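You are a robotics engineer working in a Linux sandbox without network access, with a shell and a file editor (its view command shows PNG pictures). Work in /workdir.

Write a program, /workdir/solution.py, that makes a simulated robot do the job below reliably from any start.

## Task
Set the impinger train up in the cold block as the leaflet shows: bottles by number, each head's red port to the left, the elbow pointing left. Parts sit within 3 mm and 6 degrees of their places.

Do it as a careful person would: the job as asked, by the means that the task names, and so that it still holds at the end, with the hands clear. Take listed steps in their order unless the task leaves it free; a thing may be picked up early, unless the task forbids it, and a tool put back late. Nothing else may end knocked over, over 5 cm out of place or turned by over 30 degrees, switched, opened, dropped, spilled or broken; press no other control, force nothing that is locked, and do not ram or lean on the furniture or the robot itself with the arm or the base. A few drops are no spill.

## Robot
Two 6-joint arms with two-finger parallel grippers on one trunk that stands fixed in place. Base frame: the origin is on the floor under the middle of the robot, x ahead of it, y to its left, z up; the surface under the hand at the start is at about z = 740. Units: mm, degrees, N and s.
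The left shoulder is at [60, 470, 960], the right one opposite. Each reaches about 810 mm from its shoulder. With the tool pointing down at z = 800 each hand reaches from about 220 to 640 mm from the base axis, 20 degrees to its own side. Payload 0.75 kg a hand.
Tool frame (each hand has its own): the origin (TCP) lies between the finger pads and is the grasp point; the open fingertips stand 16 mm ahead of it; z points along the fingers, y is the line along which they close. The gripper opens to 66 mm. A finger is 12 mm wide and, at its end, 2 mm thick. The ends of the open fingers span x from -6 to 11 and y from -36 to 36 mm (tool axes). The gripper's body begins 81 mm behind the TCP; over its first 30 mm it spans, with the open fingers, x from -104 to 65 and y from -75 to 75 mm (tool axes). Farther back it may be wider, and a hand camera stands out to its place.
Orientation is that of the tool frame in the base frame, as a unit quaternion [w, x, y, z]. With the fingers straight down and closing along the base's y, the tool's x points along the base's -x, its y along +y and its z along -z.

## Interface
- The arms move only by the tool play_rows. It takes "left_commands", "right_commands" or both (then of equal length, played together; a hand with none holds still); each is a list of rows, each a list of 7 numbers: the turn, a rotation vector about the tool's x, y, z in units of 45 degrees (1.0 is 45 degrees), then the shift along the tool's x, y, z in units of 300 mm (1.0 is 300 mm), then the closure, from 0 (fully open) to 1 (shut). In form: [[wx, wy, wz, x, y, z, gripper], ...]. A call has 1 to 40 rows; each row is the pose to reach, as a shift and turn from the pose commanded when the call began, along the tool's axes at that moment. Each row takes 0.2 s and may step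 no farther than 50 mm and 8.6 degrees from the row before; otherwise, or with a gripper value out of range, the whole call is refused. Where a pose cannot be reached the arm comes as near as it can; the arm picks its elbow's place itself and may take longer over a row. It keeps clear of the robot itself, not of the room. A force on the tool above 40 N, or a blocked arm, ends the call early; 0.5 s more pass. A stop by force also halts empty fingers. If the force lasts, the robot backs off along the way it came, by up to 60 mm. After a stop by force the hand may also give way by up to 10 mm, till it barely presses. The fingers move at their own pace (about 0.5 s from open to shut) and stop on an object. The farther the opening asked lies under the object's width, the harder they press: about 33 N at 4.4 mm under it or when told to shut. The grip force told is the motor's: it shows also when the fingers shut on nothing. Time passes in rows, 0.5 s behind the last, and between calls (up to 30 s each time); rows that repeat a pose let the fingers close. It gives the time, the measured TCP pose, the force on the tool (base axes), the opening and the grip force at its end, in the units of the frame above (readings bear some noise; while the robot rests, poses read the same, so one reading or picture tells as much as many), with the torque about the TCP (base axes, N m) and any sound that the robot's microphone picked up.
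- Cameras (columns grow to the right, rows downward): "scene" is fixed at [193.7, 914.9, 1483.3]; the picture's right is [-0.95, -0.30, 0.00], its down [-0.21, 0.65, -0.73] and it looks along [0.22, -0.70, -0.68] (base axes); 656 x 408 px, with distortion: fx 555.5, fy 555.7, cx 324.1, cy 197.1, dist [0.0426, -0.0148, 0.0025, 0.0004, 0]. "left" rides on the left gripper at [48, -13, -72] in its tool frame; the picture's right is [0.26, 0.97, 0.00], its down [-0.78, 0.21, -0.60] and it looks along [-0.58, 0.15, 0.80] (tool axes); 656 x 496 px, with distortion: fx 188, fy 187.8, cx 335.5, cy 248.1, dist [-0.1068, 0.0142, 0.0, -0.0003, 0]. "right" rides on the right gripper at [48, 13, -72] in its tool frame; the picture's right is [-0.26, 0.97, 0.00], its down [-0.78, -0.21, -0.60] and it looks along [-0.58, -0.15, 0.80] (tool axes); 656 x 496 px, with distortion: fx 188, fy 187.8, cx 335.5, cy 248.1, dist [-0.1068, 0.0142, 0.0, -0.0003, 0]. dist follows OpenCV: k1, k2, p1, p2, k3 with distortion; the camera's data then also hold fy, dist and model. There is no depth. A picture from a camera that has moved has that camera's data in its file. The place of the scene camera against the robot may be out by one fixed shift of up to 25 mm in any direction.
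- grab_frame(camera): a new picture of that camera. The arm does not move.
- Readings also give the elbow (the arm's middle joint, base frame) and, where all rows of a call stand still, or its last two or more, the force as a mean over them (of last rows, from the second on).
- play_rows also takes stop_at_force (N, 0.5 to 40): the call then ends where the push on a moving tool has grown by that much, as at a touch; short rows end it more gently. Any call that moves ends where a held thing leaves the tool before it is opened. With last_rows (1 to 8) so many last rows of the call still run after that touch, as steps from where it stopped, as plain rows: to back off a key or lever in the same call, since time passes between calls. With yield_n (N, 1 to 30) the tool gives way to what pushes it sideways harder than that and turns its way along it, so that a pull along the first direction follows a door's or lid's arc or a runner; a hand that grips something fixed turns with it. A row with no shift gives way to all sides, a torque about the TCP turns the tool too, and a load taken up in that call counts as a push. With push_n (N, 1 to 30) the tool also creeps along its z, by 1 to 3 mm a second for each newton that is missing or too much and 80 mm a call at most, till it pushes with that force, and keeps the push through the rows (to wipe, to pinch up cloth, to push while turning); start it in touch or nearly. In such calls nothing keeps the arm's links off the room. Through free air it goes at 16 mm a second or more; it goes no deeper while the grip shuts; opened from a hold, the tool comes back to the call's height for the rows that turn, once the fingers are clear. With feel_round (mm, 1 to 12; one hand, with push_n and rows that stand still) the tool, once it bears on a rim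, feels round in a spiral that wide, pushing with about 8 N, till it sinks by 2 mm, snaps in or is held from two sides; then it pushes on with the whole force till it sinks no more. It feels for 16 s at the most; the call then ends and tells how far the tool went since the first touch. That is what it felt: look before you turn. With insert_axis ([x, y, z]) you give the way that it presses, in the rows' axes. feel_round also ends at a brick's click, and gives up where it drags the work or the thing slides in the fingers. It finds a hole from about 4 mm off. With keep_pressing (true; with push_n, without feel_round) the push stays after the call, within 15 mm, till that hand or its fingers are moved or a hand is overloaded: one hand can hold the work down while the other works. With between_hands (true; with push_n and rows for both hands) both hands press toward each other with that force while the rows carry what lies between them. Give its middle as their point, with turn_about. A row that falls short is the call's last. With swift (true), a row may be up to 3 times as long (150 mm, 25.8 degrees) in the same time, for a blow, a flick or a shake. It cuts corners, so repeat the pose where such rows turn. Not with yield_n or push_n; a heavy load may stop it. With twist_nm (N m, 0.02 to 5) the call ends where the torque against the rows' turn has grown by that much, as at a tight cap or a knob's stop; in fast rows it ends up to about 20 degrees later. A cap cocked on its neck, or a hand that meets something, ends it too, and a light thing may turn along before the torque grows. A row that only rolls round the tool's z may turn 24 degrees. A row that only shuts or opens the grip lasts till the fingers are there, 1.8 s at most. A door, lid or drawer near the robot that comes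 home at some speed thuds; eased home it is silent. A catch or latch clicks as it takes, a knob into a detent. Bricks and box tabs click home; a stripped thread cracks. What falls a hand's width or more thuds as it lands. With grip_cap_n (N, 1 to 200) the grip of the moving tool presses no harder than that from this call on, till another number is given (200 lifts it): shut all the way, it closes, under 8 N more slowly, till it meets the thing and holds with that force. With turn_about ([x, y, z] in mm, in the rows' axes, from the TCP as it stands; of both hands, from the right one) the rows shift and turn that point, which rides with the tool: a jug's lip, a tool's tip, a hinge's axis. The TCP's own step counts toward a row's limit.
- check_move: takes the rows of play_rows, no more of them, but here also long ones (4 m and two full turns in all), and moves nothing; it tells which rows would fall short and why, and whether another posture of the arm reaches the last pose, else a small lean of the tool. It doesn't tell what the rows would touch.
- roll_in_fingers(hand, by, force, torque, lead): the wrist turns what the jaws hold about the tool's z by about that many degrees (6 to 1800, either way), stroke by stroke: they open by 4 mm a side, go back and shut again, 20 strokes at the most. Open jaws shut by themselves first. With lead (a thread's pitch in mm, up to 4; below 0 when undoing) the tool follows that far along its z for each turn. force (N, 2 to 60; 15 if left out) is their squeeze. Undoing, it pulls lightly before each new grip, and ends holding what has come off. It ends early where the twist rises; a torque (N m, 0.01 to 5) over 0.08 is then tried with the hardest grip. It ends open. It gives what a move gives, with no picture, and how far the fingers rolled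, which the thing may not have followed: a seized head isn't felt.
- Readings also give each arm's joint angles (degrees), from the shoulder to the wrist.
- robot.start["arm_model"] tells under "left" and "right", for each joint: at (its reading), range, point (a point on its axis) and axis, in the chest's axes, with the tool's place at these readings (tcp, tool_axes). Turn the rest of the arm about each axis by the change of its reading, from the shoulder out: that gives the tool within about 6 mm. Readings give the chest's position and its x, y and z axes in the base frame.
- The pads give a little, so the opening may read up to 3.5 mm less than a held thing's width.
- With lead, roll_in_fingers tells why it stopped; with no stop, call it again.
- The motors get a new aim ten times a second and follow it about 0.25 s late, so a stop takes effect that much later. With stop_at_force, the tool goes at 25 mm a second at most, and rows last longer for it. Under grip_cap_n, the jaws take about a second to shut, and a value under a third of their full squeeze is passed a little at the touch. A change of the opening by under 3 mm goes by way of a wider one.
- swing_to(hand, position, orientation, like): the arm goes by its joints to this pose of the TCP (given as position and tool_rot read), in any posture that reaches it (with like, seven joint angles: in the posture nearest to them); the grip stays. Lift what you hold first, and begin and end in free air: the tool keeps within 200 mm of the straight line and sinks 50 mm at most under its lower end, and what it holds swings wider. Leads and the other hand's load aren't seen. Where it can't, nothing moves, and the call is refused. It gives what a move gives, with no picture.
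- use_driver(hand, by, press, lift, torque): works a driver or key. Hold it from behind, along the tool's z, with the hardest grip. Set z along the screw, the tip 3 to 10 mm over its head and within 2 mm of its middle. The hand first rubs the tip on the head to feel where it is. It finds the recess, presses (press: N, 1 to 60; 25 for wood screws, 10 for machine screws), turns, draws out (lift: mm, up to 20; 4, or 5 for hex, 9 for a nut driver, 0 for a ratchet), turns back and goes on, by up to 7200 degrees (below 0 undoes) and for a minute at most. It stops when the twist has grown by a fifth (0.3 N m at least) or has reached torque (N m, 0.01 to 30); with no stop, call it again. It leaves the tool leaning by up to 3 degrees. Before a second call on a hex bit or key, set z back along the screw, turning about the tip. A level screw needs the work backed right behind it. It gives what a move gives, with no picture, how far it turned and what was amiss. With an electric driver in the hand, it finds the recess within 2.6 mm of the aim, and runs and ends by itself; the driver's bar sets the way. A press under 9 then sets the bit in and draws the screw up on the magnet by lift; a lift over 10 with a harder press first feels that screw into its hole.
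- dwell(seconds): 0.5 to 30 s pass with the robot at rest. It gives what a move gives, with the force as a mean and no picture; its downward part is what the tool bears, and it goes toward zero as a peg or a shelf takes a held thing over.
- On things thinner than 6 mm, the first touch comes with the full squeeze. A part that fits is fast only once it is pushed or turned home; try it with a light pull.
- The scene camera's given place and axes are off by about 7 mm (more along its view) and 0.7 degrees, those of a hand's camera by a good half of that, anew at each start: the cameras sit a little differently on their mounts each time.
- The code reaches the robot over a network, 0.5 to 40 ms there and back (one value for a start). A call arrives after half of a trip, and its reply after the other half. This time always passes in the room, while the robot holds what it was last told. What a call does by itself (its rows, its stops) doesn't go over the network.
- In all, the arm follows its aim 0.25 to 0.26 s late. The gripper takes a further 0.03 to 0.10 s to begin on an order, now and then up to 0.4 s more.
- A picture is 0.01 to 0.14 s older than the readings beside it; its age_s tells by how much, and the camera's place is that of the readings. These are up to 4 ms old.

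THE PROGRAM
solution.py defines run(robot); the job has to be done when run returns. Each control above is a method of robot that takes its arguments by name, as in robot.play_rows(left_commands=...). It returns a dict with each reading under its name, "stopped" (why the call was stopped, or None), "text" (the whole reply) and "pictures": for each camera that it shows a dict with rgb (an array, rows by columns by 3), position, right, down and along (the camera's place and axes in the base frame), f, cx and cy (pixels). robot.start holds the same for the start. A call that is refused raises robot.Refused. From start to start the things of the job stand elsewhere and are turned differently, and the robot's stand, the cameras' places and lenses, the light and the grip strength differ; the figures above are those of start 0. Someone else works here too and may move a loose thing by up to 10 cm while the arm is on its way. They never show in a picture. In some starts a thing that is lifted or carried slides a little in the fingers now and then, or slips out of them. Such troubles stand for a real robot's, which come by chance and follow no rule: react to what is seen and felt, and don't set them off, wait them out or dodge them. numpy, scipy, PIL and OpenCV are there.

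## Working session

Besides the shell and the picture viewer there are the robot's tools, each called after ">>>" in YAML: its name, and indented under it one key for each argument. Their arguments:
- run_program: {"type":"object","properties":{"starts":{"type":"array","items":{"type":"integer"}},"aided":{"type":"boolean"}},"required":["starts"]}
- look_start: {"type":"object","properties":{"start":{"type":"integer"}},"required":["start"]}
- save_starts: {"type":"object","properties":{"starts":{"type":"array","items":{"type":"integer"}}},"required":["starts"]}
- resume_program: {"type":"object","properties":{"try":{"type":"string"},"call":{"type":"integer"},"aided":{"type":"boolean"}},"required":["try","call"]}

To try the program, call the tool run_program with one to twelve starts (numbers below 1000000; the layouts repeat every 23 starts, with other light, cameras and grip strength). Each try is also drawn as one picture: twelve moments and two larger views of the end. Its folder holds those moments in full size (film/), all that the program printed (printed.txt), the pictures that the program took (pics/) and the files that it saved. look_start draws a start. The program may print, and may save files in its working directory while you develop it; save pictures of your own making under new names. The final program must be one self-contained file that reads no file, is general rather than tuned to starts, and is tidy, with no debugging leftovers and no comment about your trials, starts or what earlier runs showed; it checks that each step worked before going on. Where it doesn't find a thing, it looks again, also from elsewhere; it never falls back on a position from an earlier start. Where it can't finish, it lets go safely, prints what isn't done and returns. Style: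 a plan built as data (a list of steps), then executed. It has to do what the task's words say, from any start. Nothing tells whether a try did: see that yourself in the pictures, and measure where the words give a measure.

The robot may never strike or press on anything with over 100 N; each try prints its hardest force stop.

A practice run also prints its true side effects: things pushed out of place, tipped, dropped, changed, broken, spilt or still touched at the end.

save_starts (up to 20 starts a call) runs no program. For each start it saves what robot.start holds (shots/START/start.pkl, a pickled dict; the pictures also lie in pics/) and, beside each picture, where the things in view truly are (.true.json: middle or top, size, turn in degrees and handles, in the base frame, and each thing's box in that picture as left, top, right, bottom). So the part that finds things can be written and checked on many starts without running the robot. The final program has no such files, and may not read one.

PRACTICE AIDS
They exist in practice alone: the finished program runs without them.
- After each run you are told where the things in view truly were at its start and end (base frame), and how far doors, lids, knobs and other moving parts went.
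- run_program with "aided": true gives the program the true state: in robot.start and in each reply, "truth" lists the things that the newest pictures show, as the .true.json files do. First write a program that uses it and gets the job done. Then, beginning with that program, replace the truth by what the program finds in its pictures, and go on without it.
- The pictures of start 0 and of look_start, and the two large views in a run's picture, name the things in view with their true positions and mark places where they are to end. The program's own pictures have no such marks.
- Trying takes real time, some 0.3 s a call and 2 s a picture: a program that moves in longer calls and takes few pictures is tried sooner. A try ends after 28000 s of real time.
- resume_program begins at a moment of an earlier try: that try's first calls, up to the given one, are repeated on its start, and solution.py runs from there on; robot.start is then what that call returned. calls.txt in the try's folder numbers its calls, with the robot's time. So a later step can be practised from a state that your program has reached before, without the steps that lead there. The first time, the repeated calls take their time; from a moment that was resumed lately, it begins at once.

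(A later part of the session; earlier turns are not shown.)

```bash
cd /workdir && cat src/s8_eyes.py src/s5_belief.py src/s92_plan.py
```

```text
# ---------------------------------------------------------------- looking

SLIDING, NUDGING = variances(0.25, 0.5), variances(0.04, 0.02)     # how far things may go between two looks
DOUBTS = 2                     # after so many pictures that fail to show a thing it is checked


class Eyes:
    """Takes pictures with the hand cameras and keeps the belief in line with them."""

    def __init__(self, arms, belief):
        self.arms, self.belief = arms, belief
        self.suspects = []         # (merit, kind, place) of what might be there but wasn't made out
        self.area = WORKSPACE      # where parts are sought
        self.vacated = []          # (kind, place) of things that turned out not to be there
        self.grey = dict.fromkeys(HANDS, np.full(3, 120.0, np.float32))

    def bodies(self, without=None):
        return [(t.kind.shape, self.belief.place(t)) for t in self.belief.things if t is not without]

    def of_kind(self, kind):
        return [thing for thing in self.belief.things if thing.kind is kind]

    def shoot(self, hand):
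        view = View(self.arms.picture(hand), self.belief.camera(hand))
        view.hand, view.opening, view.grey = hand, self.arms.width[hand], self.grey[hand]
        view.readings = dict(self.belief.reading)
        view.balance()
        self.grey[hand] = view.grey
        self._aim(view)
        return view

    def _aim(self, view):
        """Gives a view the camera's and the hands' places as now believed."""
        other = OTHER[view.hand]
        view.pose = self.belief.camera(view.hand)
        view.robot_parts = [(finger_looks(view.opening), self.belief.tool(view.hand))] + self.arms.bodies(other)

    def _revisit(self, views, visit):
        """Goes through earlier views as if the arms stood where they were taken."""
        now = dict(self.belief.reading)
        for view in views:
            for hand in HANDS:
                self.belief.arm_moved(hand, view.readings[hand])
            self._aim(view)
            visit(view)
        for hand in HANDS:
            self.belief.arm_moved(hand, now[hand])

    def see_fingers(self, view):
        """Finds how the camera sits on its hand from where it sees the fingertips."""
        fingers = Thing(Kind("fingers", finger_looks(view.opening), (), ()), np.eye(4))
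        fingers.holder, view.robot_parts = view.hand, []
        spread = self.belief.spread(fingers, view.hand)
        fit = fit_shape([view], fingers.kind.shape, self.belief.place(fingers), spread + variances(0.3, 0.1), [])
        if fit and fit.support > 0.8:
            self.belief.see(fingers, view.hand, fit, variances(0.8, 1.0))
        self._aim(view)

    def fit(self, view, thing, spread):
        """The thing's outline fitted near where it is believed to be, or None if it is out of sight."""
        shape, pose = thing.kind.shape, self.belief.place(thing)
        reach = norm(moved(pose, shape.middle) - view.eye)
        if reach > 260 + 2 * shape.size or not view.project(moved(pose, marks(shape)[0]))[1].any():
            return None
        others = self.bodies(thing)
        if np.trace(spread[:3, :3]) ** 0.5 + np.trace(spread[3:, 3:]) ** 0.5 * RAD * shape.size < reach / 25:
            return fit_shape([view], shape, pose, spread, others)
        best = None
        for seed, scale in enumerate((1, 2, 4)):
            start = climb([view], shape, pose, scale * spread, 5 + seed, 120, seed)[1]
            fit = fit_shape([view], shape, start, spread / 4, others)
            if fit and over_table(shape, fit.pose[None])[0] < -18:
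                fit.support = 0
            best = fit if best is None or (fit and fit.support > best.support) else best
            if best is None or best.support > 0.8:
                break
        return best

    def track(self, view, thing, astray=None):
        """Fits a thing where it is believed to be or, failing that, up to astray (mm, degrees) from there.

        True if it is there, False if not, None if the view doesn't tell.
        """
        middle = thing.kind.shape.middle
        spread = 1.5 * self.belief.spread(thing, view.hand) + about(thing.pose, middle, 0.3, 0.2)
        fit = self.fit(view, thing, spread)
        if astray and fit and fit.support < 0.88:
            wide = about(thing.pose, middle, *astray)
            other = self.fit(view, thing, spread + wide)
            if other and other.support > max(0.7, fit.support + 0.1) and other.count > fit.count:
                self.belief.loosen(thing, wide)
                fit = other
        self.last_fit = fit
        if fit is None or fit.expected < 25 or abs(fit.support - 0.53) < 0.12:
            return None
        if fit.support > 0.53:
            self._take_in(view, thing, fit)
        thing.doubts = 0 if fit.support > 0.53 else thing.doubts + 1
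        return thing.doubts == 0

    def look(self, hand, watched=()):
        """Takes a picture and tracks all that it shows, the watched things with more care. Returns the verdicts."""
        view, verdicts = self.shoot(hand), {}
        for thing in sorted(self.belief.things, key=lambda t: (t.holder != hand, -t.kind.shape.size)):
            self.belief.loosen(thing, SLIDING if thing.holder else NUDGING)
            verdicts[thing] = self.track(view, thing, (5, 10) if thing.holder or thing in watched else None)
        return verdicts

    def review(self, views, things):
        """Tracks things through earlier views, and forgets those that the views show to be gone."""
        verdicts = {thing: [] for thing in things}
        self._revisit(views, lambda view: [verdicts[thing].append(self.track(view, thing)) for thing in things])
        for thing, found in verdicts.items():
            if True in found:
                thing.doubts = 0
            elif found.count(False) >= DOUBTS:
                self.belief.remove(thing)

    def _take_in(self, view, thing, fit):
        shape = thing.kind.shape
        sight = np.r_[shape.middle - moved(inverse(fit.pose), view.eye), 0, 0, 0]
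        floor = about(fit.pose, shape.middle, 0.1 + norm(sight) / 1200, (6 + norm(sight) / 20) / shape.size)
        self.belief.see(thing, view.hand, fit, floor + np.outer(sight, sight) * 0.006 ** 2)
        self._aim(view)

    def find(self, views, kind):
        """Adds the things of a kind that the belief lacks and that the views show beyond the known ones."""
        known, found, things = self.bodies(), [], []
        for colour in kind.keys:
            for seed in seeds(views, kind, colour, self.area):
                clear = clearest(views, seed, 4, colour)
                taken = any(kind.shape.distance(moved(inverse(f.pose), seed[None])) < 8 for _, f in found if f.support > 0.7)
                result = identify(clear, kind, colour, seed, known) if clear and not taken else None
                vacated = any(other is kind and norm(place - seed) < 45 for other, place in self.vacated)
                if result and result[1].support > (0.66 if vacated else 0.55) and result[1].expected > 40:
                    found.append(result)
                elif result:
                    self.suspects.append((result[0], kind, seed))
            if sum(fit.support > 0.7 for _, fit in found) >= self.lacking(kind):
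                break
        for _, fit in sorted(found, key=lambda f: -f[0]):
            points = moved(fit.pose, marks(kind.shape)[0])
            inside = [(shape.distance(moved(inverse(pose), points)) < (1 if shape is kind.shape else -2)).mean()
                      for shape, pose in self.bodies()]
            if self.lacking(kind) and max(inside, default=0) < 0.15:
                things.append(Thing(kind, fit.pose))
                self.belief.add(things[-1], about(fit.pose, kind.shape.middle, 3, min(6, 200 / kind.shape.size)))
        return things

    def lacking(self, kind):
        return kind.count - len(self.of_kind(kind))

    def find_block(self, views):
        """Finds the block roughly in all views, then calibrates the arms on it view by view."""
        belief = self.belief
        self._revisit([v for hand in HANDS for v in [v for v in views if v.hand == hand][:3]], self.see_fingers)
        self._revisit(views, lambda view: None)
        rough = [found for seed in seeds(views, BLOCK, BLUE)
                 for found in rough_poses(clearest(views, seed, 8) or views, BLOCK, BLUE, seed, 1, (0.1, 0.1, 10))]
        loose, fits = variances((25, 25, 0.2), (0.03, 0.03, 6)), []
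        for _, pose, _ in sorted(rough, key=lambda c: -c[0])[:4]:
            block = Thing(BLOCK, self._flat(pose))
            for view in clearest(views, pose[:3, 3], 3):
                self._revisit([view], lambda v: fits.append((self.fit(v, block, loose + belief.spread(block, v.hand)), v)))
        fits = [(fit, view) for fit, view in fits if fit and fit.support > 0.85 and fit.count > 100]
        if not fits:
            return None
        fit, first = max(fits, key=lambda f: f[0].count * f[0].support ** 4)
        block = Thing(BLOCK, self._flat(fit.pose))
        belief.add(block, loose)
        self._revisit([first], lambda view: self._take_in(view, block, fit))
        ranked = sorted((view for view in views if view is not first), key=lambda view: -shown(view, BLOCK.shape, block.pose))
        self._revisit(ranked, lambda view: self.track(view, block))
        block.doubts = 0
        return block

    @staticmethod
    def _flat(pose):
        return shift(*pose[:2, 3], TABLE) @ spin(2, np.degrees(np.arctan2(pose[1, 0], pose[0, 0])))

    def find_all(self, views, wanted=(RACK, BOARD, *PARTS)):
        """Looks for all that the belief lacks; the larger things calibrate the arms for the smaller."""
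        self.suspects = []
        for group in ([RACK, BOARD, ICE_PACK] + BOTTLES, [DRYER, ELBOW, BRIDGE], [HEAD]):
            kinds, things, rest = [kind for kind in group if kind in wanted and self.lacking(kind)], [], []
            if kinds:
                self._revisit(views, lambda view: rest.append(view.without(self.bodies())))
            for kind in kinds:
                things += self.find(rest, kind) if kind.holds else self.find_plate(views, kind)
            if things:
                self._revisit(views, lambda view: [self.track(view, thing) for thing in things])

    def find_plate(self, views, kind):
        pose = plate_pose(views, kind)
        if pose is None:
            return []
        thing = Thing(kind, pose)
        self.belief.add(thing, variances((4, 4, 0.6), (0.1, 0.1, 1.5)))
        return [thing]


# ---------------------------------------------------------------- what is known, and how well

CAMERA_MOUNT = {"left": pose_of([48.33, -12.79, -72.33, -31.2, -23.98, 72.39]),
                "right": pose_of([48.33, 12.79, -72.33, -25.72, -33.39, 100.82])}
JOINT_PLAY = np.array([0.06, 0.12, 0.12, 0.2, 0.2, 0.2])


def variances(mm, degrees):
    """Covariance of a twist from its standard deviations, each one number or three."""
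    return np.diag(np.r_[np.broadcast_to(mm, 3), np.broadcast_to(degrees, 3)] ** 2.0)


class Thing:
    """A rigid thing; its pose is in the base frame or, while a hand holds it, in that tool's."""

    def __init__(self, kind, pose):
        self.kind, self.pose, self.holder, self.slots = kind, pose, None, None
        self.doubts = 0            # pictures in a row that failed to show it


class Belief:
    """A Kalman filter over both arms' joint errors, their cameras' mounts and all things' poses."""
    OFFSET, PLAY, MOUNT, BASE, ARM_SIZE = np.arange(6), np.arange(6, 12), np.arange(12, 18), np.arange(18, 21), 21
    ARM_PRIOR = np.r_[np.full(6, 1.8), JOINT_PLAY, 3, 3, 5, np.full(3, 0.35), np.full(3, 1.2)] ** 2

    def __init__(self):
        self.errors = {hand: np.zeros(self.ARM_SIZE) for hand in HANDS}
        self.first = {hand: i * self.ARM_SIZE for i, hand in enumerate(HANDS)}
        self.reading = {hand: None for hand in HANDS}
        self.things = []
        self.cov = np.diag(np.tile(self.ARM_PRIOR, 2))

    # ---- arms

    def arm_moved(self, hand, reading):
        """Takes new joint readings; the joints' play is forgotten as they turn."""
        if self.reading[hand] is not None:
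            keep = np.exp(-np.abs(reading - self.reading[hand]) / 30)
            slots = self.first[hand] + self.PLAY
            self.errors[hand][self.PLAY] *= keep
            self.cov[slots] *= keep[:, None]
            self.cov[:, slots] *= keep
            self.cov[slots, slots] += JOINT_PLAY ** 2 * (1 - keep ** 2)
        self.reading[hand] = reading

    def _joint_error(self, hand):
        return self.errors[hand][self.OFFSET] + self.errors[hand][self.PLAY]

    def tool(self, hand, q=None):
        """The tool's true pose, now or at other readings."""
        joints = (self.reading[hand] if q is None else q) + self._joint_error(hand)
        return shift(*self.errors[hand][self.BASE]) @ tool_pose(hand, joints)

    def posture(self, hand, pose):
        """The readings at which the tool truly has a pose."""
        return posture(hand, shift(*-self.errors[hand][self.BASE]) @ pose) - self._joint_error(hand)

    def forearm(self, hand, q=None):
        return link_frames(hand, (self.reading[hand] if q is None else q) + self._joint_error(hand))[2]

    def jacobian(self, hand, point):
        return jacobian(hand, self.reading[hand] + self._joint_error(hand), point)

    def mount(self, hand):
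        return CAMERA_MOUNT[hand] @ pose_of(self.errors[hand][self.MOUNT])

    def camera(self, hand):
        return self.tool(hand) @ self.mount(hand)

    def _tool_slope(self, hand):
        """The tool's twist about the base's origin per unit of every unknown."""
        slope, first = np.zeros((6, len(self.cov))), self.first[hand]
        slope[:, first + self.OFFSET] = slope[:, first + self.PLAY] = self.jacobian(hand, np.zeros(3))
        slope[:3, first + self.BASE] = np.eye(3)
        return slope

    def _camera_slope(self, hand):
        slope = self._tool_slope(hand)
        slope[:, self.first[hand] + self.MOUNT] = adjoint(self.camera(hand))
        return slope

    # ---- things

    def place(self, thing):
        return self.tool(thing.holder) @ thing.pose if thing.holder else thing.pose

    def slope(self, thing, camera=None):
        """The thing's twist in its own axes, against the base or a camera, per unit of every unknown."""
        outer = self._tool_slope(thing.holder) if thing.holder else np.zeros((6, len(self.cov)))
        if camera:
            outer -= self._camera_slope(camera)
        slope = adjoint(inverse(self.place(thing))) @ outer
        if thing.slots is not None:
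            slope[:, thing.slots] += np.eye(6)
        return slope

    def spread(self, thing, camera=None):
        slope = self.slope(thing, camera)
        return slope @ self.cov @ slope.T

    def add(self, thing, spread):
        thing.slots = len(self.cov) + np.arange(6)
        self.cov = np.pad(self.cov, (0, 6))
        self.things.append(thing)
        self.loosen(thing, spread)

    def remove(self, thing):
        self.cov = np.delete(np.delete(self.cov, thing.slots, 0), thing.slots, 1)
        self.things.remove(thing)
        for other in self.things:
            other.slots = other.slots - 6 * (other.slots[0] > thing.slots[0])
        thing.slots = None

    def loosen(self, thing, spread):
        self.cov[np.ix_(thing.slots, thing.slots)] += spread

    def hand_to(self, thing, holder):
        """The thing goes into a hand, or out of it, at the place where it is."""
        place, slope = self.place(thing), self.slope(thing)
        if holder:
            slope -= adjoint(inverse(place)) @ self._tool_slope(holder)
        change = np.eye(len(self.cov))
        change[thing.slots] = slope
        self.cov = change @ self.cov @ change.T
        thing.holder, thing.pose = holder, inverse(self.tool(holder)) @ place if holder else place

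    # ---- learning

    def learn(self, slope, information, evidence):
        """Takes in a measurement of slope @ unknowns, given in information form."""
        cross = self.cov @ slope.T
        damping = np.linalg.inv(np.eye(len(slope)) + information @ slope @ cross)
        change = cross @ damping @ evidence
        self.cov -= cross @ damping @ information @ cross.T
        self.cov = (self.cov + self.cov.T) / 2
        for hand in HANDS:
            self.errors[hand] += change[self.first[hand]:][:self.ARM_SIZE]
        for thing in self.things:
            thing.pose = thing.pose @ pose_of(change[thing.slots])

    def assume(self, thing, pose, spread, base=None):
        """Takes in that the thing has about this pose, in the base frame or on another thing."""
        slope = self.slope(thing)
        if base:
            pose = self.place(base) @ pose
            slope -= adjoint(inverse(self.place(thing)) @ self.place(base)) @ self.slope(base)
        information = np.linalg.inv(spread)
        self.learn(slope, information, information @ twist_of(inverse(self.place(thing)) @ pose))

    def see(self, thing, hand, fit, floor):
        """Takes in a fit from that hand's camera, trusting it no better than floor."""
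        evidence = fit.information @ twist_of(inverse(self.place(thing)) @ fit.pose) + fit.pull
        soften = np.linalg.inv(np.eye(6) + fit.information @ floor)
        self.learn(self.slope(thing, hand), soften @ fit.information, soften @ evidence)


# ---------------------------------------------------------------- the plan

@dataclass(eq=False)
class Step:
    """A part goes onto its anchors, each a point on the block or on the part of an earlier step."""
    title: str
    kind: Kind
    anchors: list
    thing: Thing = None        # the part that has been set there
    tries: int = 0
    done: bool = False


def build_plan():
    red_port, blue_port = (-PORT_X, 0, CAP_HEIGHT), (PORT_X, 0, CAP_HEIGHT)
    packs = [Step(f"ice pack into slot {i + 1}", ICE_PACK, [(None, (*slot, BLOCK_FLOOR))]) for i, slot in enumerate(SLOTS)]
    bottles = [Step(f"bottle {i + 1} into well {i + 1}", kind, [(None, (*well, BLOCK_FLOOR))])
               for i, (kind, well) in enumerate(zip(BOTTLES, WELLS))]
    heads = [Step(f"head onto bottle {i + 1}", HEAD, [(below, (0, 0, BOTTLE_HEIGHT))]) for i, below in enumerate(bottles)]
    bridges = [Step(f"bridge from head {i + 1} to head {i + 2}", BRIDGE, [(heads[i], blue_port), (heads[i + 1], red_port)])
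               for i in range(3)]
    return packs + bottles + heads + bridges + [Step("elbow onto head 1", ELBOW, [(heads[0], red_port)]),
                                                Step("drying tube onto head 4", DRYER, [(heads[3], blue_port)])]


def twist_in(pose, frame):
    """By how much a pose is turned about a frame's z."""
    gap = inverse(frame) @ pose
    return np.degrees(np.arctan2(gap[1, 0], gap[0, 0]))


def seat_of(step, block):
    """The pose that a step's part is to have: on its anchors, in line with them or with the block.

    A head that is a little twisted counts as straight, so that what goes onto it turns it back.
    """
    bases = [(below.thing if below else block).pose for below, _ in step.anchors]
    points = np.array([moved(base @ spin(2, np.clip(-twist_in(base, block.pose), -3, 3)), np.array(point))
                       for base, (_, point) in zip(bases, step.anchors)])
    line = points[-1] - points[0] if len(points) > 1 else block.pose[:3, 0]
    return shift(*points.mean(0)) @ spin(2, np.degrees(np.arctan2(line[1], line[0])))


def nominal_seat(step, block):
    """The same by the block alone, as if every part below it sat perfectly."""
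    points = [moved(nominal_seat(below, block) if below else block.pose, np.array(point)) for below, point in step.anchors]
    return shift(*np.mean(points, 0) - block.pose[:3, 3]) @ block.pose
```

```bash
cd /workdir && cat src/s7_search.py src/s4_models.py
```

```text
# ---------------------------------------------------------------- finding things in pictures

def _merits():
    """What it says for a pose if a surface of one colour (row) shows as another (column)."""
    merit = np.full((len(COLOURS), len(COLOURS)), -0.4)
    merit[:, GREY], merit[:, WHITE], merit[:, BLACK] = -1, -0.7, 0
    np.fill_diagonal(merit, 1)
    merit[WHITE, GREY], merit[ORANGE, YELLOW], merit[YELLOW, ORANGE] = -0.6, 0.3, 0.3
    merit[PALE] = merit[WHITE]
    return merit


MERIT = _merits()
WORKSPACE, WHOLE_TABLE = ((255, 820), (-570, 650)), ((240, 860), (-740, 800))


@functools.lru_cache(maxsize=None)
def marks(shape):
    """Some points of a shape's coloured skin; each colour gets a fair say."""
    points, normals, colours = shape.skin(max(2.5, shape.size / 20))
    chosen, weights = [], []
    for colour in set(colours) - {GREY, GLASS, PLAIN}:
        own = np.flatnonzero(colours == colour)
        some = np.random.default_rng(0).permutation(own)[:int(7 * len(own) ** 0.5)]
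        chosen += list(some)
        weights += [len(own) ** 0.5 / len(some) * (1 if colour >= RED else 0.2)] * len(some)
    return points[chosen], normals[chosen], colours[chosen], np.array(weights) / sum(weights)


def agreement(views, shape, poses):
    """For each pose, how well the pictures show the shape's colours where it would have them."""
    points, normals, colours, weights = marks(shape)
    world, facing = moved(poses, points), normals @ np.swapaxes(poses[:, :3, :3], 1, 2)
    score = np.zeros(len(poses))
    for view in views:
        uv, inside = view.project(world)
        column, row = np.moveaxis(np.where(inside[..., None], uv + 0.5, 0).astype(int), -1, 0)
        area = np.maximum((facing * unit(view.eye - world)).sum(-1), 0)
        score += (area * inside * MERIT[colours, view.labels[row, column]]) @ weights
    return 4 * score / len(views)


def climb(views, shape, pose, spread, rounds=4, draws=70, seed=0):
    """Random search from a pose for better agreement. Returns the agreement and the pose."""
    rng, root = np.random.default_rng(seed), np.linalg.cholesky(spread)
    centre = np.zeros(6)
    for scale in 0.6 ** np.arange(rounds):
        twists = centre + scale * rng.normal(size=(draws, 6)) @ root.T * np.linspace(0, 1.3, draws)[:, None] ** 0.5
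        scores = agreement(views, shape, pose @ poses_of(twists)) - 0.005 * (np.linalg.solve(root, twists.T) ** 2).sum(0)
        best = np.argsort(-scores)[:4]
        centre = twists[best].mean(0)
    return scores[best[0]], pose @ pose_of(centre)


def about(pose, point, mm, degrees):
    """Covariance in a pose's axes of errors that are given in base axes about one of its points."""
    carry = adjoint(inverse(pose) @ shift(*moved(pose, point)))
    return carry @ variances(mm, degrees) @ carry.T


def tally(views, colour, heights, area):
    """On a grid over the table: the points, how many views show the colour there, and their share."""
    xs, ys = (np.arange(*span, 5.0) for span in area)
    grid = np.stack(np.meshgrid(xs, ys, TABLE + np.array(heights), indexing="ij"), -1)
    votes, voters = np.zeros((2, *grid.shape[:3]), np.float32)
    for view in views:
        mask = cv2.dilate((view.labels == colour).astype(np.uint8), np.ones((3, 3), np.uint8)) > 0
        near = np.nonzero(norm(grid - view.eye, axis=-1) < 540)
        uv, inside = view.project(grid[near])
        column, row = np.where(inside[:, None], uv + 0.5, 0).astype(int).T
        votes[near] += inside & mask[row, column]
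        voters[near] += inside & (mask | (view.labels != BLACK))[row, column]
    return grid, votes, votes / (voters + 0.7)


def seeds(views, kind, colour, area=WORKSPACE):
    """Places where several views agree on one of a kind's colours."""
    points, _, colours = kind.shape.skin(4.0)
    blur = points[colours == colour].std(0).max() / 8 + 0.7
    grid, votes, share = tally(views, colour, kind.heights, area)
    weight = np.where(votes >= min(2, len(views)), share ** 3, 0)
    flat = cv2.GaussianBlur(weight.max(2), (0, 0), blur)
    peaks = np.argwhere((flat >= cv2.dilate(flat, np.ones((5, 5), np.uint8))) & (flat > 0.004))
    found = []
    for i, j in sorted(peaks, key=lambda p: -flat[tuple(p)]):
        levels = weight[max(i - 2, 0):i + 3, max(j - 2, 0):j + 3].sum((0, 1)) ** 2 + 1e-9
        seed = np.r_[grid[i, j, 0, :2], grid[i, j, :, 2] @ levels / levels.sum()]
        if len(found) < 3 + 3 * kind.count and all(norm(seed - other) > 15 for other in found):
            found.append(seed)
    return found


def plate_pose(views, kind, cell=3.0):
    """Where a pale rectangular top lies: the views are laid over each other at its height and its rim is sought."""
    xs, ys = (np.arange(low - 60, high + 60, cell) for low, high in WORKSPACE)
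    grid = np.stack(np.meshgrid(xs, ys, [TABLE + kind.heights[0]], indexing="ij"), -1)[:, :, 0]
    slopes, total = 0, 0.3
    for view in views:
        uv, inside = view.project(grid)
        level = view.colours(uv).min(-1)
        slope = np.array(np.gradient(cv2.GaussianBlur(np.log(level + 0.1), (0, 0), 0.7)))
        weight = cv2.erode((inside & (level > 0.5)).astype(np.uint8), np.ones((3, 3), np.uint8))
        weight = weight / (1 + (norm(grid - view.eye, axis=-1) / 350) ** 4)
        slopes, total = slopes + weight * slope / (norm(slope, axis=0) + 0.03), total + weight
    slopes = [cv2.GaussianBlur(np.float32(slope / total), (0, 0), 0.8) for slope in slopes]
    half, best = kind.shape.high[:2], (0.2, None)
    steps = cell * np.arange(-(norm(half) // cell) - 2, norm(half) // cell + 3)
    around = np.stack(np.meshgrid(steps, steps, indexing="ij"), -1)
    for yaw in range(0, 180, 2):
        plate = np.clip(0.5 - (np.abs(around @ spin(2, yaw)[:2, :2]) - half).max(-1) / cell, 0, 1)
        score = sum(cv2.filter2D(slope, -1, np.float32(rim), borderType=cv2.BORDER_CONSTANT)
                    for slope, rim in zip(slopes, np.gradient(plate))) * cell / (4 * half.sum())
        i, j = np.unravel_index(score.argmax(), score.shape)
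        if score[i, j] > best[0]:
            best = score[i, j], shift(xs[i], ys[j], TABLE) @ spin(2, yaw)
    return best[1]


def clearest(views, point, count, colour=None):
    """The views that show a point nearest and unhidden, above all those that have the colour there."""
    around = np.array(list(itertools.product((-5, 0, 5), repeat=3)))

    def distance(view):
        uv, inside = view.project(point + np.vstack([around, 3 * around]))
        column, row = (uv[inside] + 0.5).astype(int).T
        clear = (~view.dark[row, column]).sum() / len(uv) * (1 if colour in view.labels[row, column] else 0.7)
        return norm(point - view.eye) / (clear ** 2 + 0.01)
    ranked = sorted((distance(view), i) for i, view in enumerate(views))
    return [views[i] for far, i in ranked[:count] if far < 1800]


def shown(view, shape, pose):
    """How much a view shows of a shape: its visible share over its distance squared."""
    uv, inside = view.project(moved(pose, marks(shape)[0]))
    column, row = (uv[inside] + 0.5).astype(int).T
    return (~view.dark[row, column]).sum() / len(uv) * (300 / norm(moved(pose, shape.middle) - view.eye)) ** 2


def guesses(kind, colour, seed):
    """Every way that a thing may rest with that colour at the seed; and that colour's points on it."""
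    points, _, colours = kind.shape.skin(4.0)
    key = points[colours == colour].mean(0)
    poses = []
    for rest in kind.rests:
        upright_and_alike = rest[2, 2] > 0.99 and len(kind.turns) > 1
        headings = np.arange(0, kind.turns[1] if upright_and_alike else 360, 15)
        pose = spin(2, headings) @ rest
        pose[:, :2, 3] = seed[:2] - (pose[:, :3, :3] @ key)[:, :2]
        pose[:, 2, 3] = TABLE - (points @ rest[2, :3]).min()
        poses.append(pose)
        above = seed[2] - moved(pose[0], key)[2]
        if kind.holds and 5 < above < (200 if rest[2, 2] > 0.99 else BLOCK_TOP + 10):
            poses.append(shift(z=above) @ pose)
    return np.concatenate(poses), points[colours == colour]


def rough_poses(views, kind, colour, seed, height, degrees):
    """Poses near a seed that agree best with the views' colours: score, pose and spread, best first."""
    poses, patch = guesses(kind, colour, seed)
    mm, found = 4 + 0.6 * patch.std(0).max(), []
    for pose in poses[np.argsort(-agreement(views, kind.shape, poses))]:
        if len(found) < 6 and all(difference(kind, pose, other)[1] > 35 for other in found):
            found.append(pose)
    spreads = [about(pose, patch.mean(0), (mm, mm, height), degrees) for pose in found]
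    return sorted(((*climb(views, kind.shape, p, s), s) for p, s in zip(found, spreads)), key=lambda c: -c[0])


def lettering(views, pose):
    """How streaky the pictures show the band on a pack's faces in which its lettering belongs."""
    x, z, streaks = *np.meshgrid(np.arange(-34, 35, 3.0), np.arange(52, 61, 2.0)), 0
    for view in views:
        facing = unit(moved(inverse(pose), view.eye) - ICE_PACK.shape.middle)[1]
        uv, inside = view.project(moved(pose, np.stack([x, np.full_like(x, np.sign(facing) * ICE_PACK.shape.high[1]), z], -1)))
        red, _, blue = np.moveaxis(view.colours(uv), -1, 0)
        if abs(facing) > 0.3 and (inside & (blue > 0.3)).mean() > 0.6:
            streaks += np.median(np.abs(np.diff(red / (blue + 0.05)))[(inside & (blue > 0.3))[:, 1:]])
    return streaks


def identify(views, kind, colour, seed, known):
    """The best fit of a kind near a seed, with its merit, or None."""
    rough, best = rough_poses(views, kind, colour, seed, 4, (6, 6, 8)), None
    for score, pose, spread in rough[:3]:
        if score > max(0.1, 0.7 * rough[0][0]):
            score, pose = climb(views, kind.shape, pose, spread / 3, 5, 90)
            fit = fit_shape(views, kind.shape, pose, spread / 6, known)
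            if fit and 0.3 < fit.support < 0.75:
                fit = fit_shape(views, kind.shape, fit.pose, spread / 6, known)
            if fit and (best is None or fit.support + score / 2 > best[0]):
                best = fit.support + score / 2, fit
    if best and kind in BOTTLES:
        over = shift(z=sum(BAND)) @ spin(0, 180)
        other = fit_shape(views, kind.shape, best[1].pose @ over, about(best[1].pose @ over, Z * BAND[1], 0.5, 2), known)
        if other and other.count / other.expected > best[1].count / best[1].expected:
            best = best[0], other
    if best and kind is ICE_PACK and lettering(views, best[1].pose @ PACK_OVER) > 0.01 + 2 * lettering(views, best[1].pose):
        best[1].pose = best[1].pose @ PACK_OVER
    return best


def difference(kind, pose, other, point=0 * Z):
    """Distance at a point and angle between two poses of a thing, leaving out turns that keep it the same."""
    gap = inverse(other) @ pose
    distance = norm(moved(gap, point) - point)
    if len(kind.turns) > 2:
        return distance, angle_between(gap[:3, 2], Z)
    return distance, min(norm(twist_of(gap @ spin(2, turn))[3:]) for turn in kind.turns)


# ---------------------------------------------------------------- the parts and the hands

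X, Y, Z = np.eye(3)
WELLS = [((i - 1.5) * 70, -22.0) for i in range(4)]
SLOTS = [(-70.0, 34.0), (70.0, 34.0)]
BLOCK_FLOOR, BLOCK_TOP = 10.0, 47.0
BOTTLE_HEIGHT, CAP_HEIGHT, PORT_X, STEM_LENGTH = 100.0, 14.0, 12.0, 82.0
RACK_TOP, BAND = 93.0, (59.8, 81.8)
HOVER = 6.0
UPRIGHT, ON_SIDE = np.eye(4), spin(0, 90)
LOW = (6, 13, 21, 30, 40, 50, 62)


@dataclass(eq=False)
class Hold:
    """A spot to pinch: a round one across its axis from any side, a flat one along its axis."""
    point: tuple
    axis: np.ndarray
    width: float
    depth: float = 6.0         # tool z at which the point comes to lie
    round: bool = True
    flaw: float = 0.0          # how much worse it is than the best spot for setting the part in
    risk: float = 0.0          # and for merely carrying it


@dataclass(eq=False)
class Kind:
    name: str
    shape: Shape
    keys: tuple                # the colours by which it is sought
    heights: tuple             # at which they are sought above the table
    count: int = 1
    rests: tuple = (UPRIGHT,)
    holds: tuple = ()
    turns: tuple = (0,)        # turns about z that leave it the same
    way_in: tuple = ()         # stations (x, z) above its seat; it engages HOVER below the last
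    releases: tuple = ((0, 0),)    # heights above its seat, and leans, from which it may be left to slide home
    sockets: tuple = (0,)      # the x of those by which it sits on ports


def bottle(name, colour):
    shape = Shape([upright(0, BOTTLE_HEIGHT, 21.17, GLASS), upright(*BAND, 21.2, colour)])
    holds = [Hold((0, 0, z), Z, 42, 3, flaw=flaw) for z, flaw in ((86, 0), (68, 0.3), (42, 9))]
    return Kind(name, shape, (colour,), (25, 40, 55, 65, 75), 1, (UPRIGHT, ON_SIDE), holds, range(0, 360, 15), [(0, 62), (0, 43)])


def bevelled(half, bevel):
    boxes = [box(*[(-h, h) for h in np.array(half) - bevel * (1 - axis)], GREY)[0] for axis in (X, Y, Z)]
    return np.vstack(boxes) + half[2] * Z


def socket(x, colour):
    return upright(0, 18.8, 7.7, colour, x)


BLOCK = Kind("cold block", Shape(
    [rod((*well, 5), (*well, BLOCK_TOP), 24.8, WHITE, "tube") for well in WELLS],
    [box((-150, 150), (-60, 60), (3.8, 9.3), BLUE), box((-150, 150), (-60, 13.5), (3.8, 44.7), BLUE),
     box((-145, 145), (-60.8, -59), (9, 42), PLAIN)]
    + [box((x - 55.5, x + 55.5), (y - 15.4, y + 15.4), (5, 45.4), BLUE) for x, y in SLOTS], 4.0), (BLUE,), (40,))
RACK = Kind("rack", Shape(hulls=[
    box((-148, 148), (-30, 30), (RACK_TOP - 1, RACK_TOP - 0.5), PALE),
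    box((-148, 148), (-30, 30), (RACK_TOP - 5, RACK_TOP - 1), GREY), box((-148, 148), (-30, 30), (0, 6), PLAIN)]
    + [box((143 * s, 148 * s), (-30, 30), (0, RACK_TOP - 1), GREY) for s in (-1, 1)], spacing=5.0),
    (), (RACK_TOP,))
PEGS = [(x, y) for x in (-70, 0, 70) for y in (-23, 23)] + [(140 * s, y * s) for s in (-1, 1) for y in (0, 20)]
BOARD = Kind("peg board", Shape(
    [upright(8, 21, 4, PLAIN, *peg) for peg in PEGS],
    [box((-165, 165), (-45, 45), (7.5, 8), PALE), box((-165, 165), (-45, 45), (0, 7.5), GREY)], 5.0), (), (8,))
BOTTLES = [bottle(f"bottle {i + 1}", colour) for i, colour in enumerate((RED, YELLOW, GREEN, PURPLE))]
ICE_PACK = Kind(
    "ice pack", Shape(hulls=[(bevelled((50, 9.9, 37.5), 1.7), CYAN)], spacing=3.0), (CYAN,), (12, 38, 50), 2,
    (UPRIGHT, ON_SIDE, spin(1, 90)),
    [Hold((x, 0, z), Y, 20, 2, False, abs(x) / 40 + 9 * (z < 50)) for x in (-34, -17, 0, 17, 34) for z in (35, 58)]
    + [Hold((x, 0, 63), Y, 20, 8, False, 2) for x in (-40, 40)],
    (0, 180), [(0, 62), (0, 41.5)], ((0, 0), (23, 0), (23, 7), (23, -7)))
PACK_OVER = shift(z=ICE_PACK.shape.high[2]) @ spin(0, 180)
HEAD = Kind(
    "head", Shape([upright(0, CAP_HEIGHT, 21.8, WHITE), upright(-10.2, 0, 17.3, WHITE),
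                   upright(-STEM_LENGTH + 1, -10, 2.9, WHITE, -9.2)]
                  + [upright(CAP_HEIGHT, CAP_HEIGHT + height, radius, colour, x) for height, radius in ((11, 4.05), (12, 3.1))
                     for x, colour in ((-PORT_X, RED), (PORT_X, BLUE))], spacing=1.5),
    (RED, BLUE), LOW + (RACK_TOP + 20, 130), 4,
    (UPRIGHT, *(spin(1, 82) @ spin(2, np.arange(0, 360, 30))), *(spin(1, 135) @ spin(2, np.arange(0, 360, 45)))),
    [Hold((0, 0, 10), Z, 44, 10), Hold((0, 0, 22), X, 32.2, 10, False, 3.5)]
    + [Hold((x, 0, 23), Z, 8.2, 10.5, flaw=3.5, risk=0.5) for x in (-PORT_X, PORT_X)]
    + [Hold((-9.2, 0, z), Z, 6, 9, flaw=9, risk=1) for z in (-26, -45)]
    + [Hold((0, y, 2), Z, 24, 11, False, 99, 4) for y in (-12, 12)],
    way_in=[(5, 100), (5, 86), (2, 34), (0, 16)])
BRIDGE = Kind(
    "bridge", Shape([socket(x, YELLOW) for x in (-23, 23)] + pipe(
        [(23, 0, 18.8)] + arc(12.1, 30.7, 10.9, 0, 90) + arc(-12.1, 30.7, 10.9, 90, 180) + [(-23, 0, 18.8)],
        5.75, YELLOW), spacing=1.5), (YELLOW,), LOW, 3, (UPRIGHT, ON_SIDE),
    [Hold((0, 0, 41.6), X, 11.5)] + [Hold((x, 0, 41.6), Y, 11.5, 8, False, 0.5) for x in (-9, 9)]
    + [Hold((x, 0, 36), Y, 11.5, 8, False, 2) for x in (-21, 21)]
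    + [Hold((x, 0, 11), Z, 15.3, 9, flaw=2.5) for x in (-23, 23)],
    (0, 180), [(0, 36), (0, 18)], sockets=(-23, 23))
ELBOW = Kind(
    "elbow", Shape([socket(0, RED), rod((-5.5, 0, 31.8), (-11.7, 0, 31.8), 5.25, RED),
                    rod((-6.4, 0, 31.8), (-26.4, 0, 31.8), 3.35, RED)]
                   + pipe([(0, 0, 18.8)] + arc(-6.4, 25.4, 6.4, 0, 90), 5.25, RED), spacing=1.5),
    (RED,), LOW, 1, (UPRIGHT, ON_SIDE, spin(0, -90)),
    [Hold((0, 0, 12), Z, 15.3, 9), Hold((-2.5, 0, 30), Y, 10.5, 9, False, 0.2),
     Hold((-20, 0, 31.8), X, 6.7, 9, flaw=3)],
    way_in=[(0, 36), (0, 18)])
DRYER = Kind(
    "drying tube", Shape([upright(0, 22.1, 8, BLUE), upright(22.1, 61.8, 10.9, ORANGE),
                          upright(61.8, 66.5, 11.3, BLUE), upright(66.5, 79.2, 3.45, BLUE)], spacing=1.5),
    (ORANGE,), LOW, 1, (UPRIGHT, ON_SIDE),
    [Hold((0, 0, 33), Z, 22, 6), Hold((0, 0, 54), Z, 22, 6, flaw=0.2), Hold((0, 0, 11), Z, 16, 9, flaw=1),
     Hold((0, 0, 75), Z, 6.9, 10, flaw=3, risk=2.5)],
    range(0, 360, 15), [(0, 36), (0, 18)])
PARTS = BOTTLES + [ICE_PACK, DRYER, ELBOW, BRIDGE, HEAD]

OPENING = 66.0
PAD_X = 3.0


def wedge(sections, side, opening, colour):
    """A piece of one finger from cross-sections (z, xs, ys), with y counted from the pad."""
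    return np.array([(x, side * (y + opening / 2), z) for z, xs, ys in sections for x in xs for y in ys]), colour


@functools.lru_cache(maxsize=8)
def finger_looks(opening):
    """The fingers as their own camera sees them."""
    tip = (13.9, (-0.9, 9.0), (-0.4, 1.1)), (-16, (-10.5, 15.1), (2.1, 14.5))
    shank = (-12, (-10, 15), (1.3, 14)), (-40, (-19, 21), (3, 30)), (-66, (-24, 26), (3, 34))
    return Shape(hulls=[wedge(piece, side, opening, colour) for side in (-1, 1)
                        for piece, colour in ((tip, BLACK), (shank, PLAIN))], spacing=1.5)


@functools.lru_cache(maxsize=None)
def finger_bulk(opening):
    """The room that the fingers take up at a whole number of mm of opening."""
    finger = (15.5, (-2.5, 8.5), (0, 2)), (-48, (-23, 25), (0, 28)), (-78, (-24, 26), (0, 28))
    return Shape(hulls=[wedge(finger, side, opening, PLAIN) for side in (-1, 1)])


# The gripper's rail, camera, motor and wrist, a little larger than they are.
PALM = {hand: Shape(hulls=[box(*extent, PLAIN) for extent in (
    ((-26, 26), (-79, 79), (-104, -75)), ((20, 69), (-13 * side - 17, -13 * side + 17), (-98, -66)),
    ((-127, -20), (-34, 34), (-135, -80)), ((-49, 30), (-39, 39), (-235, -100)))]) for hand, side in SIDE.items()}
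FOREARM = Shape([upright(-30, 300, 42, PLAIN)])
```

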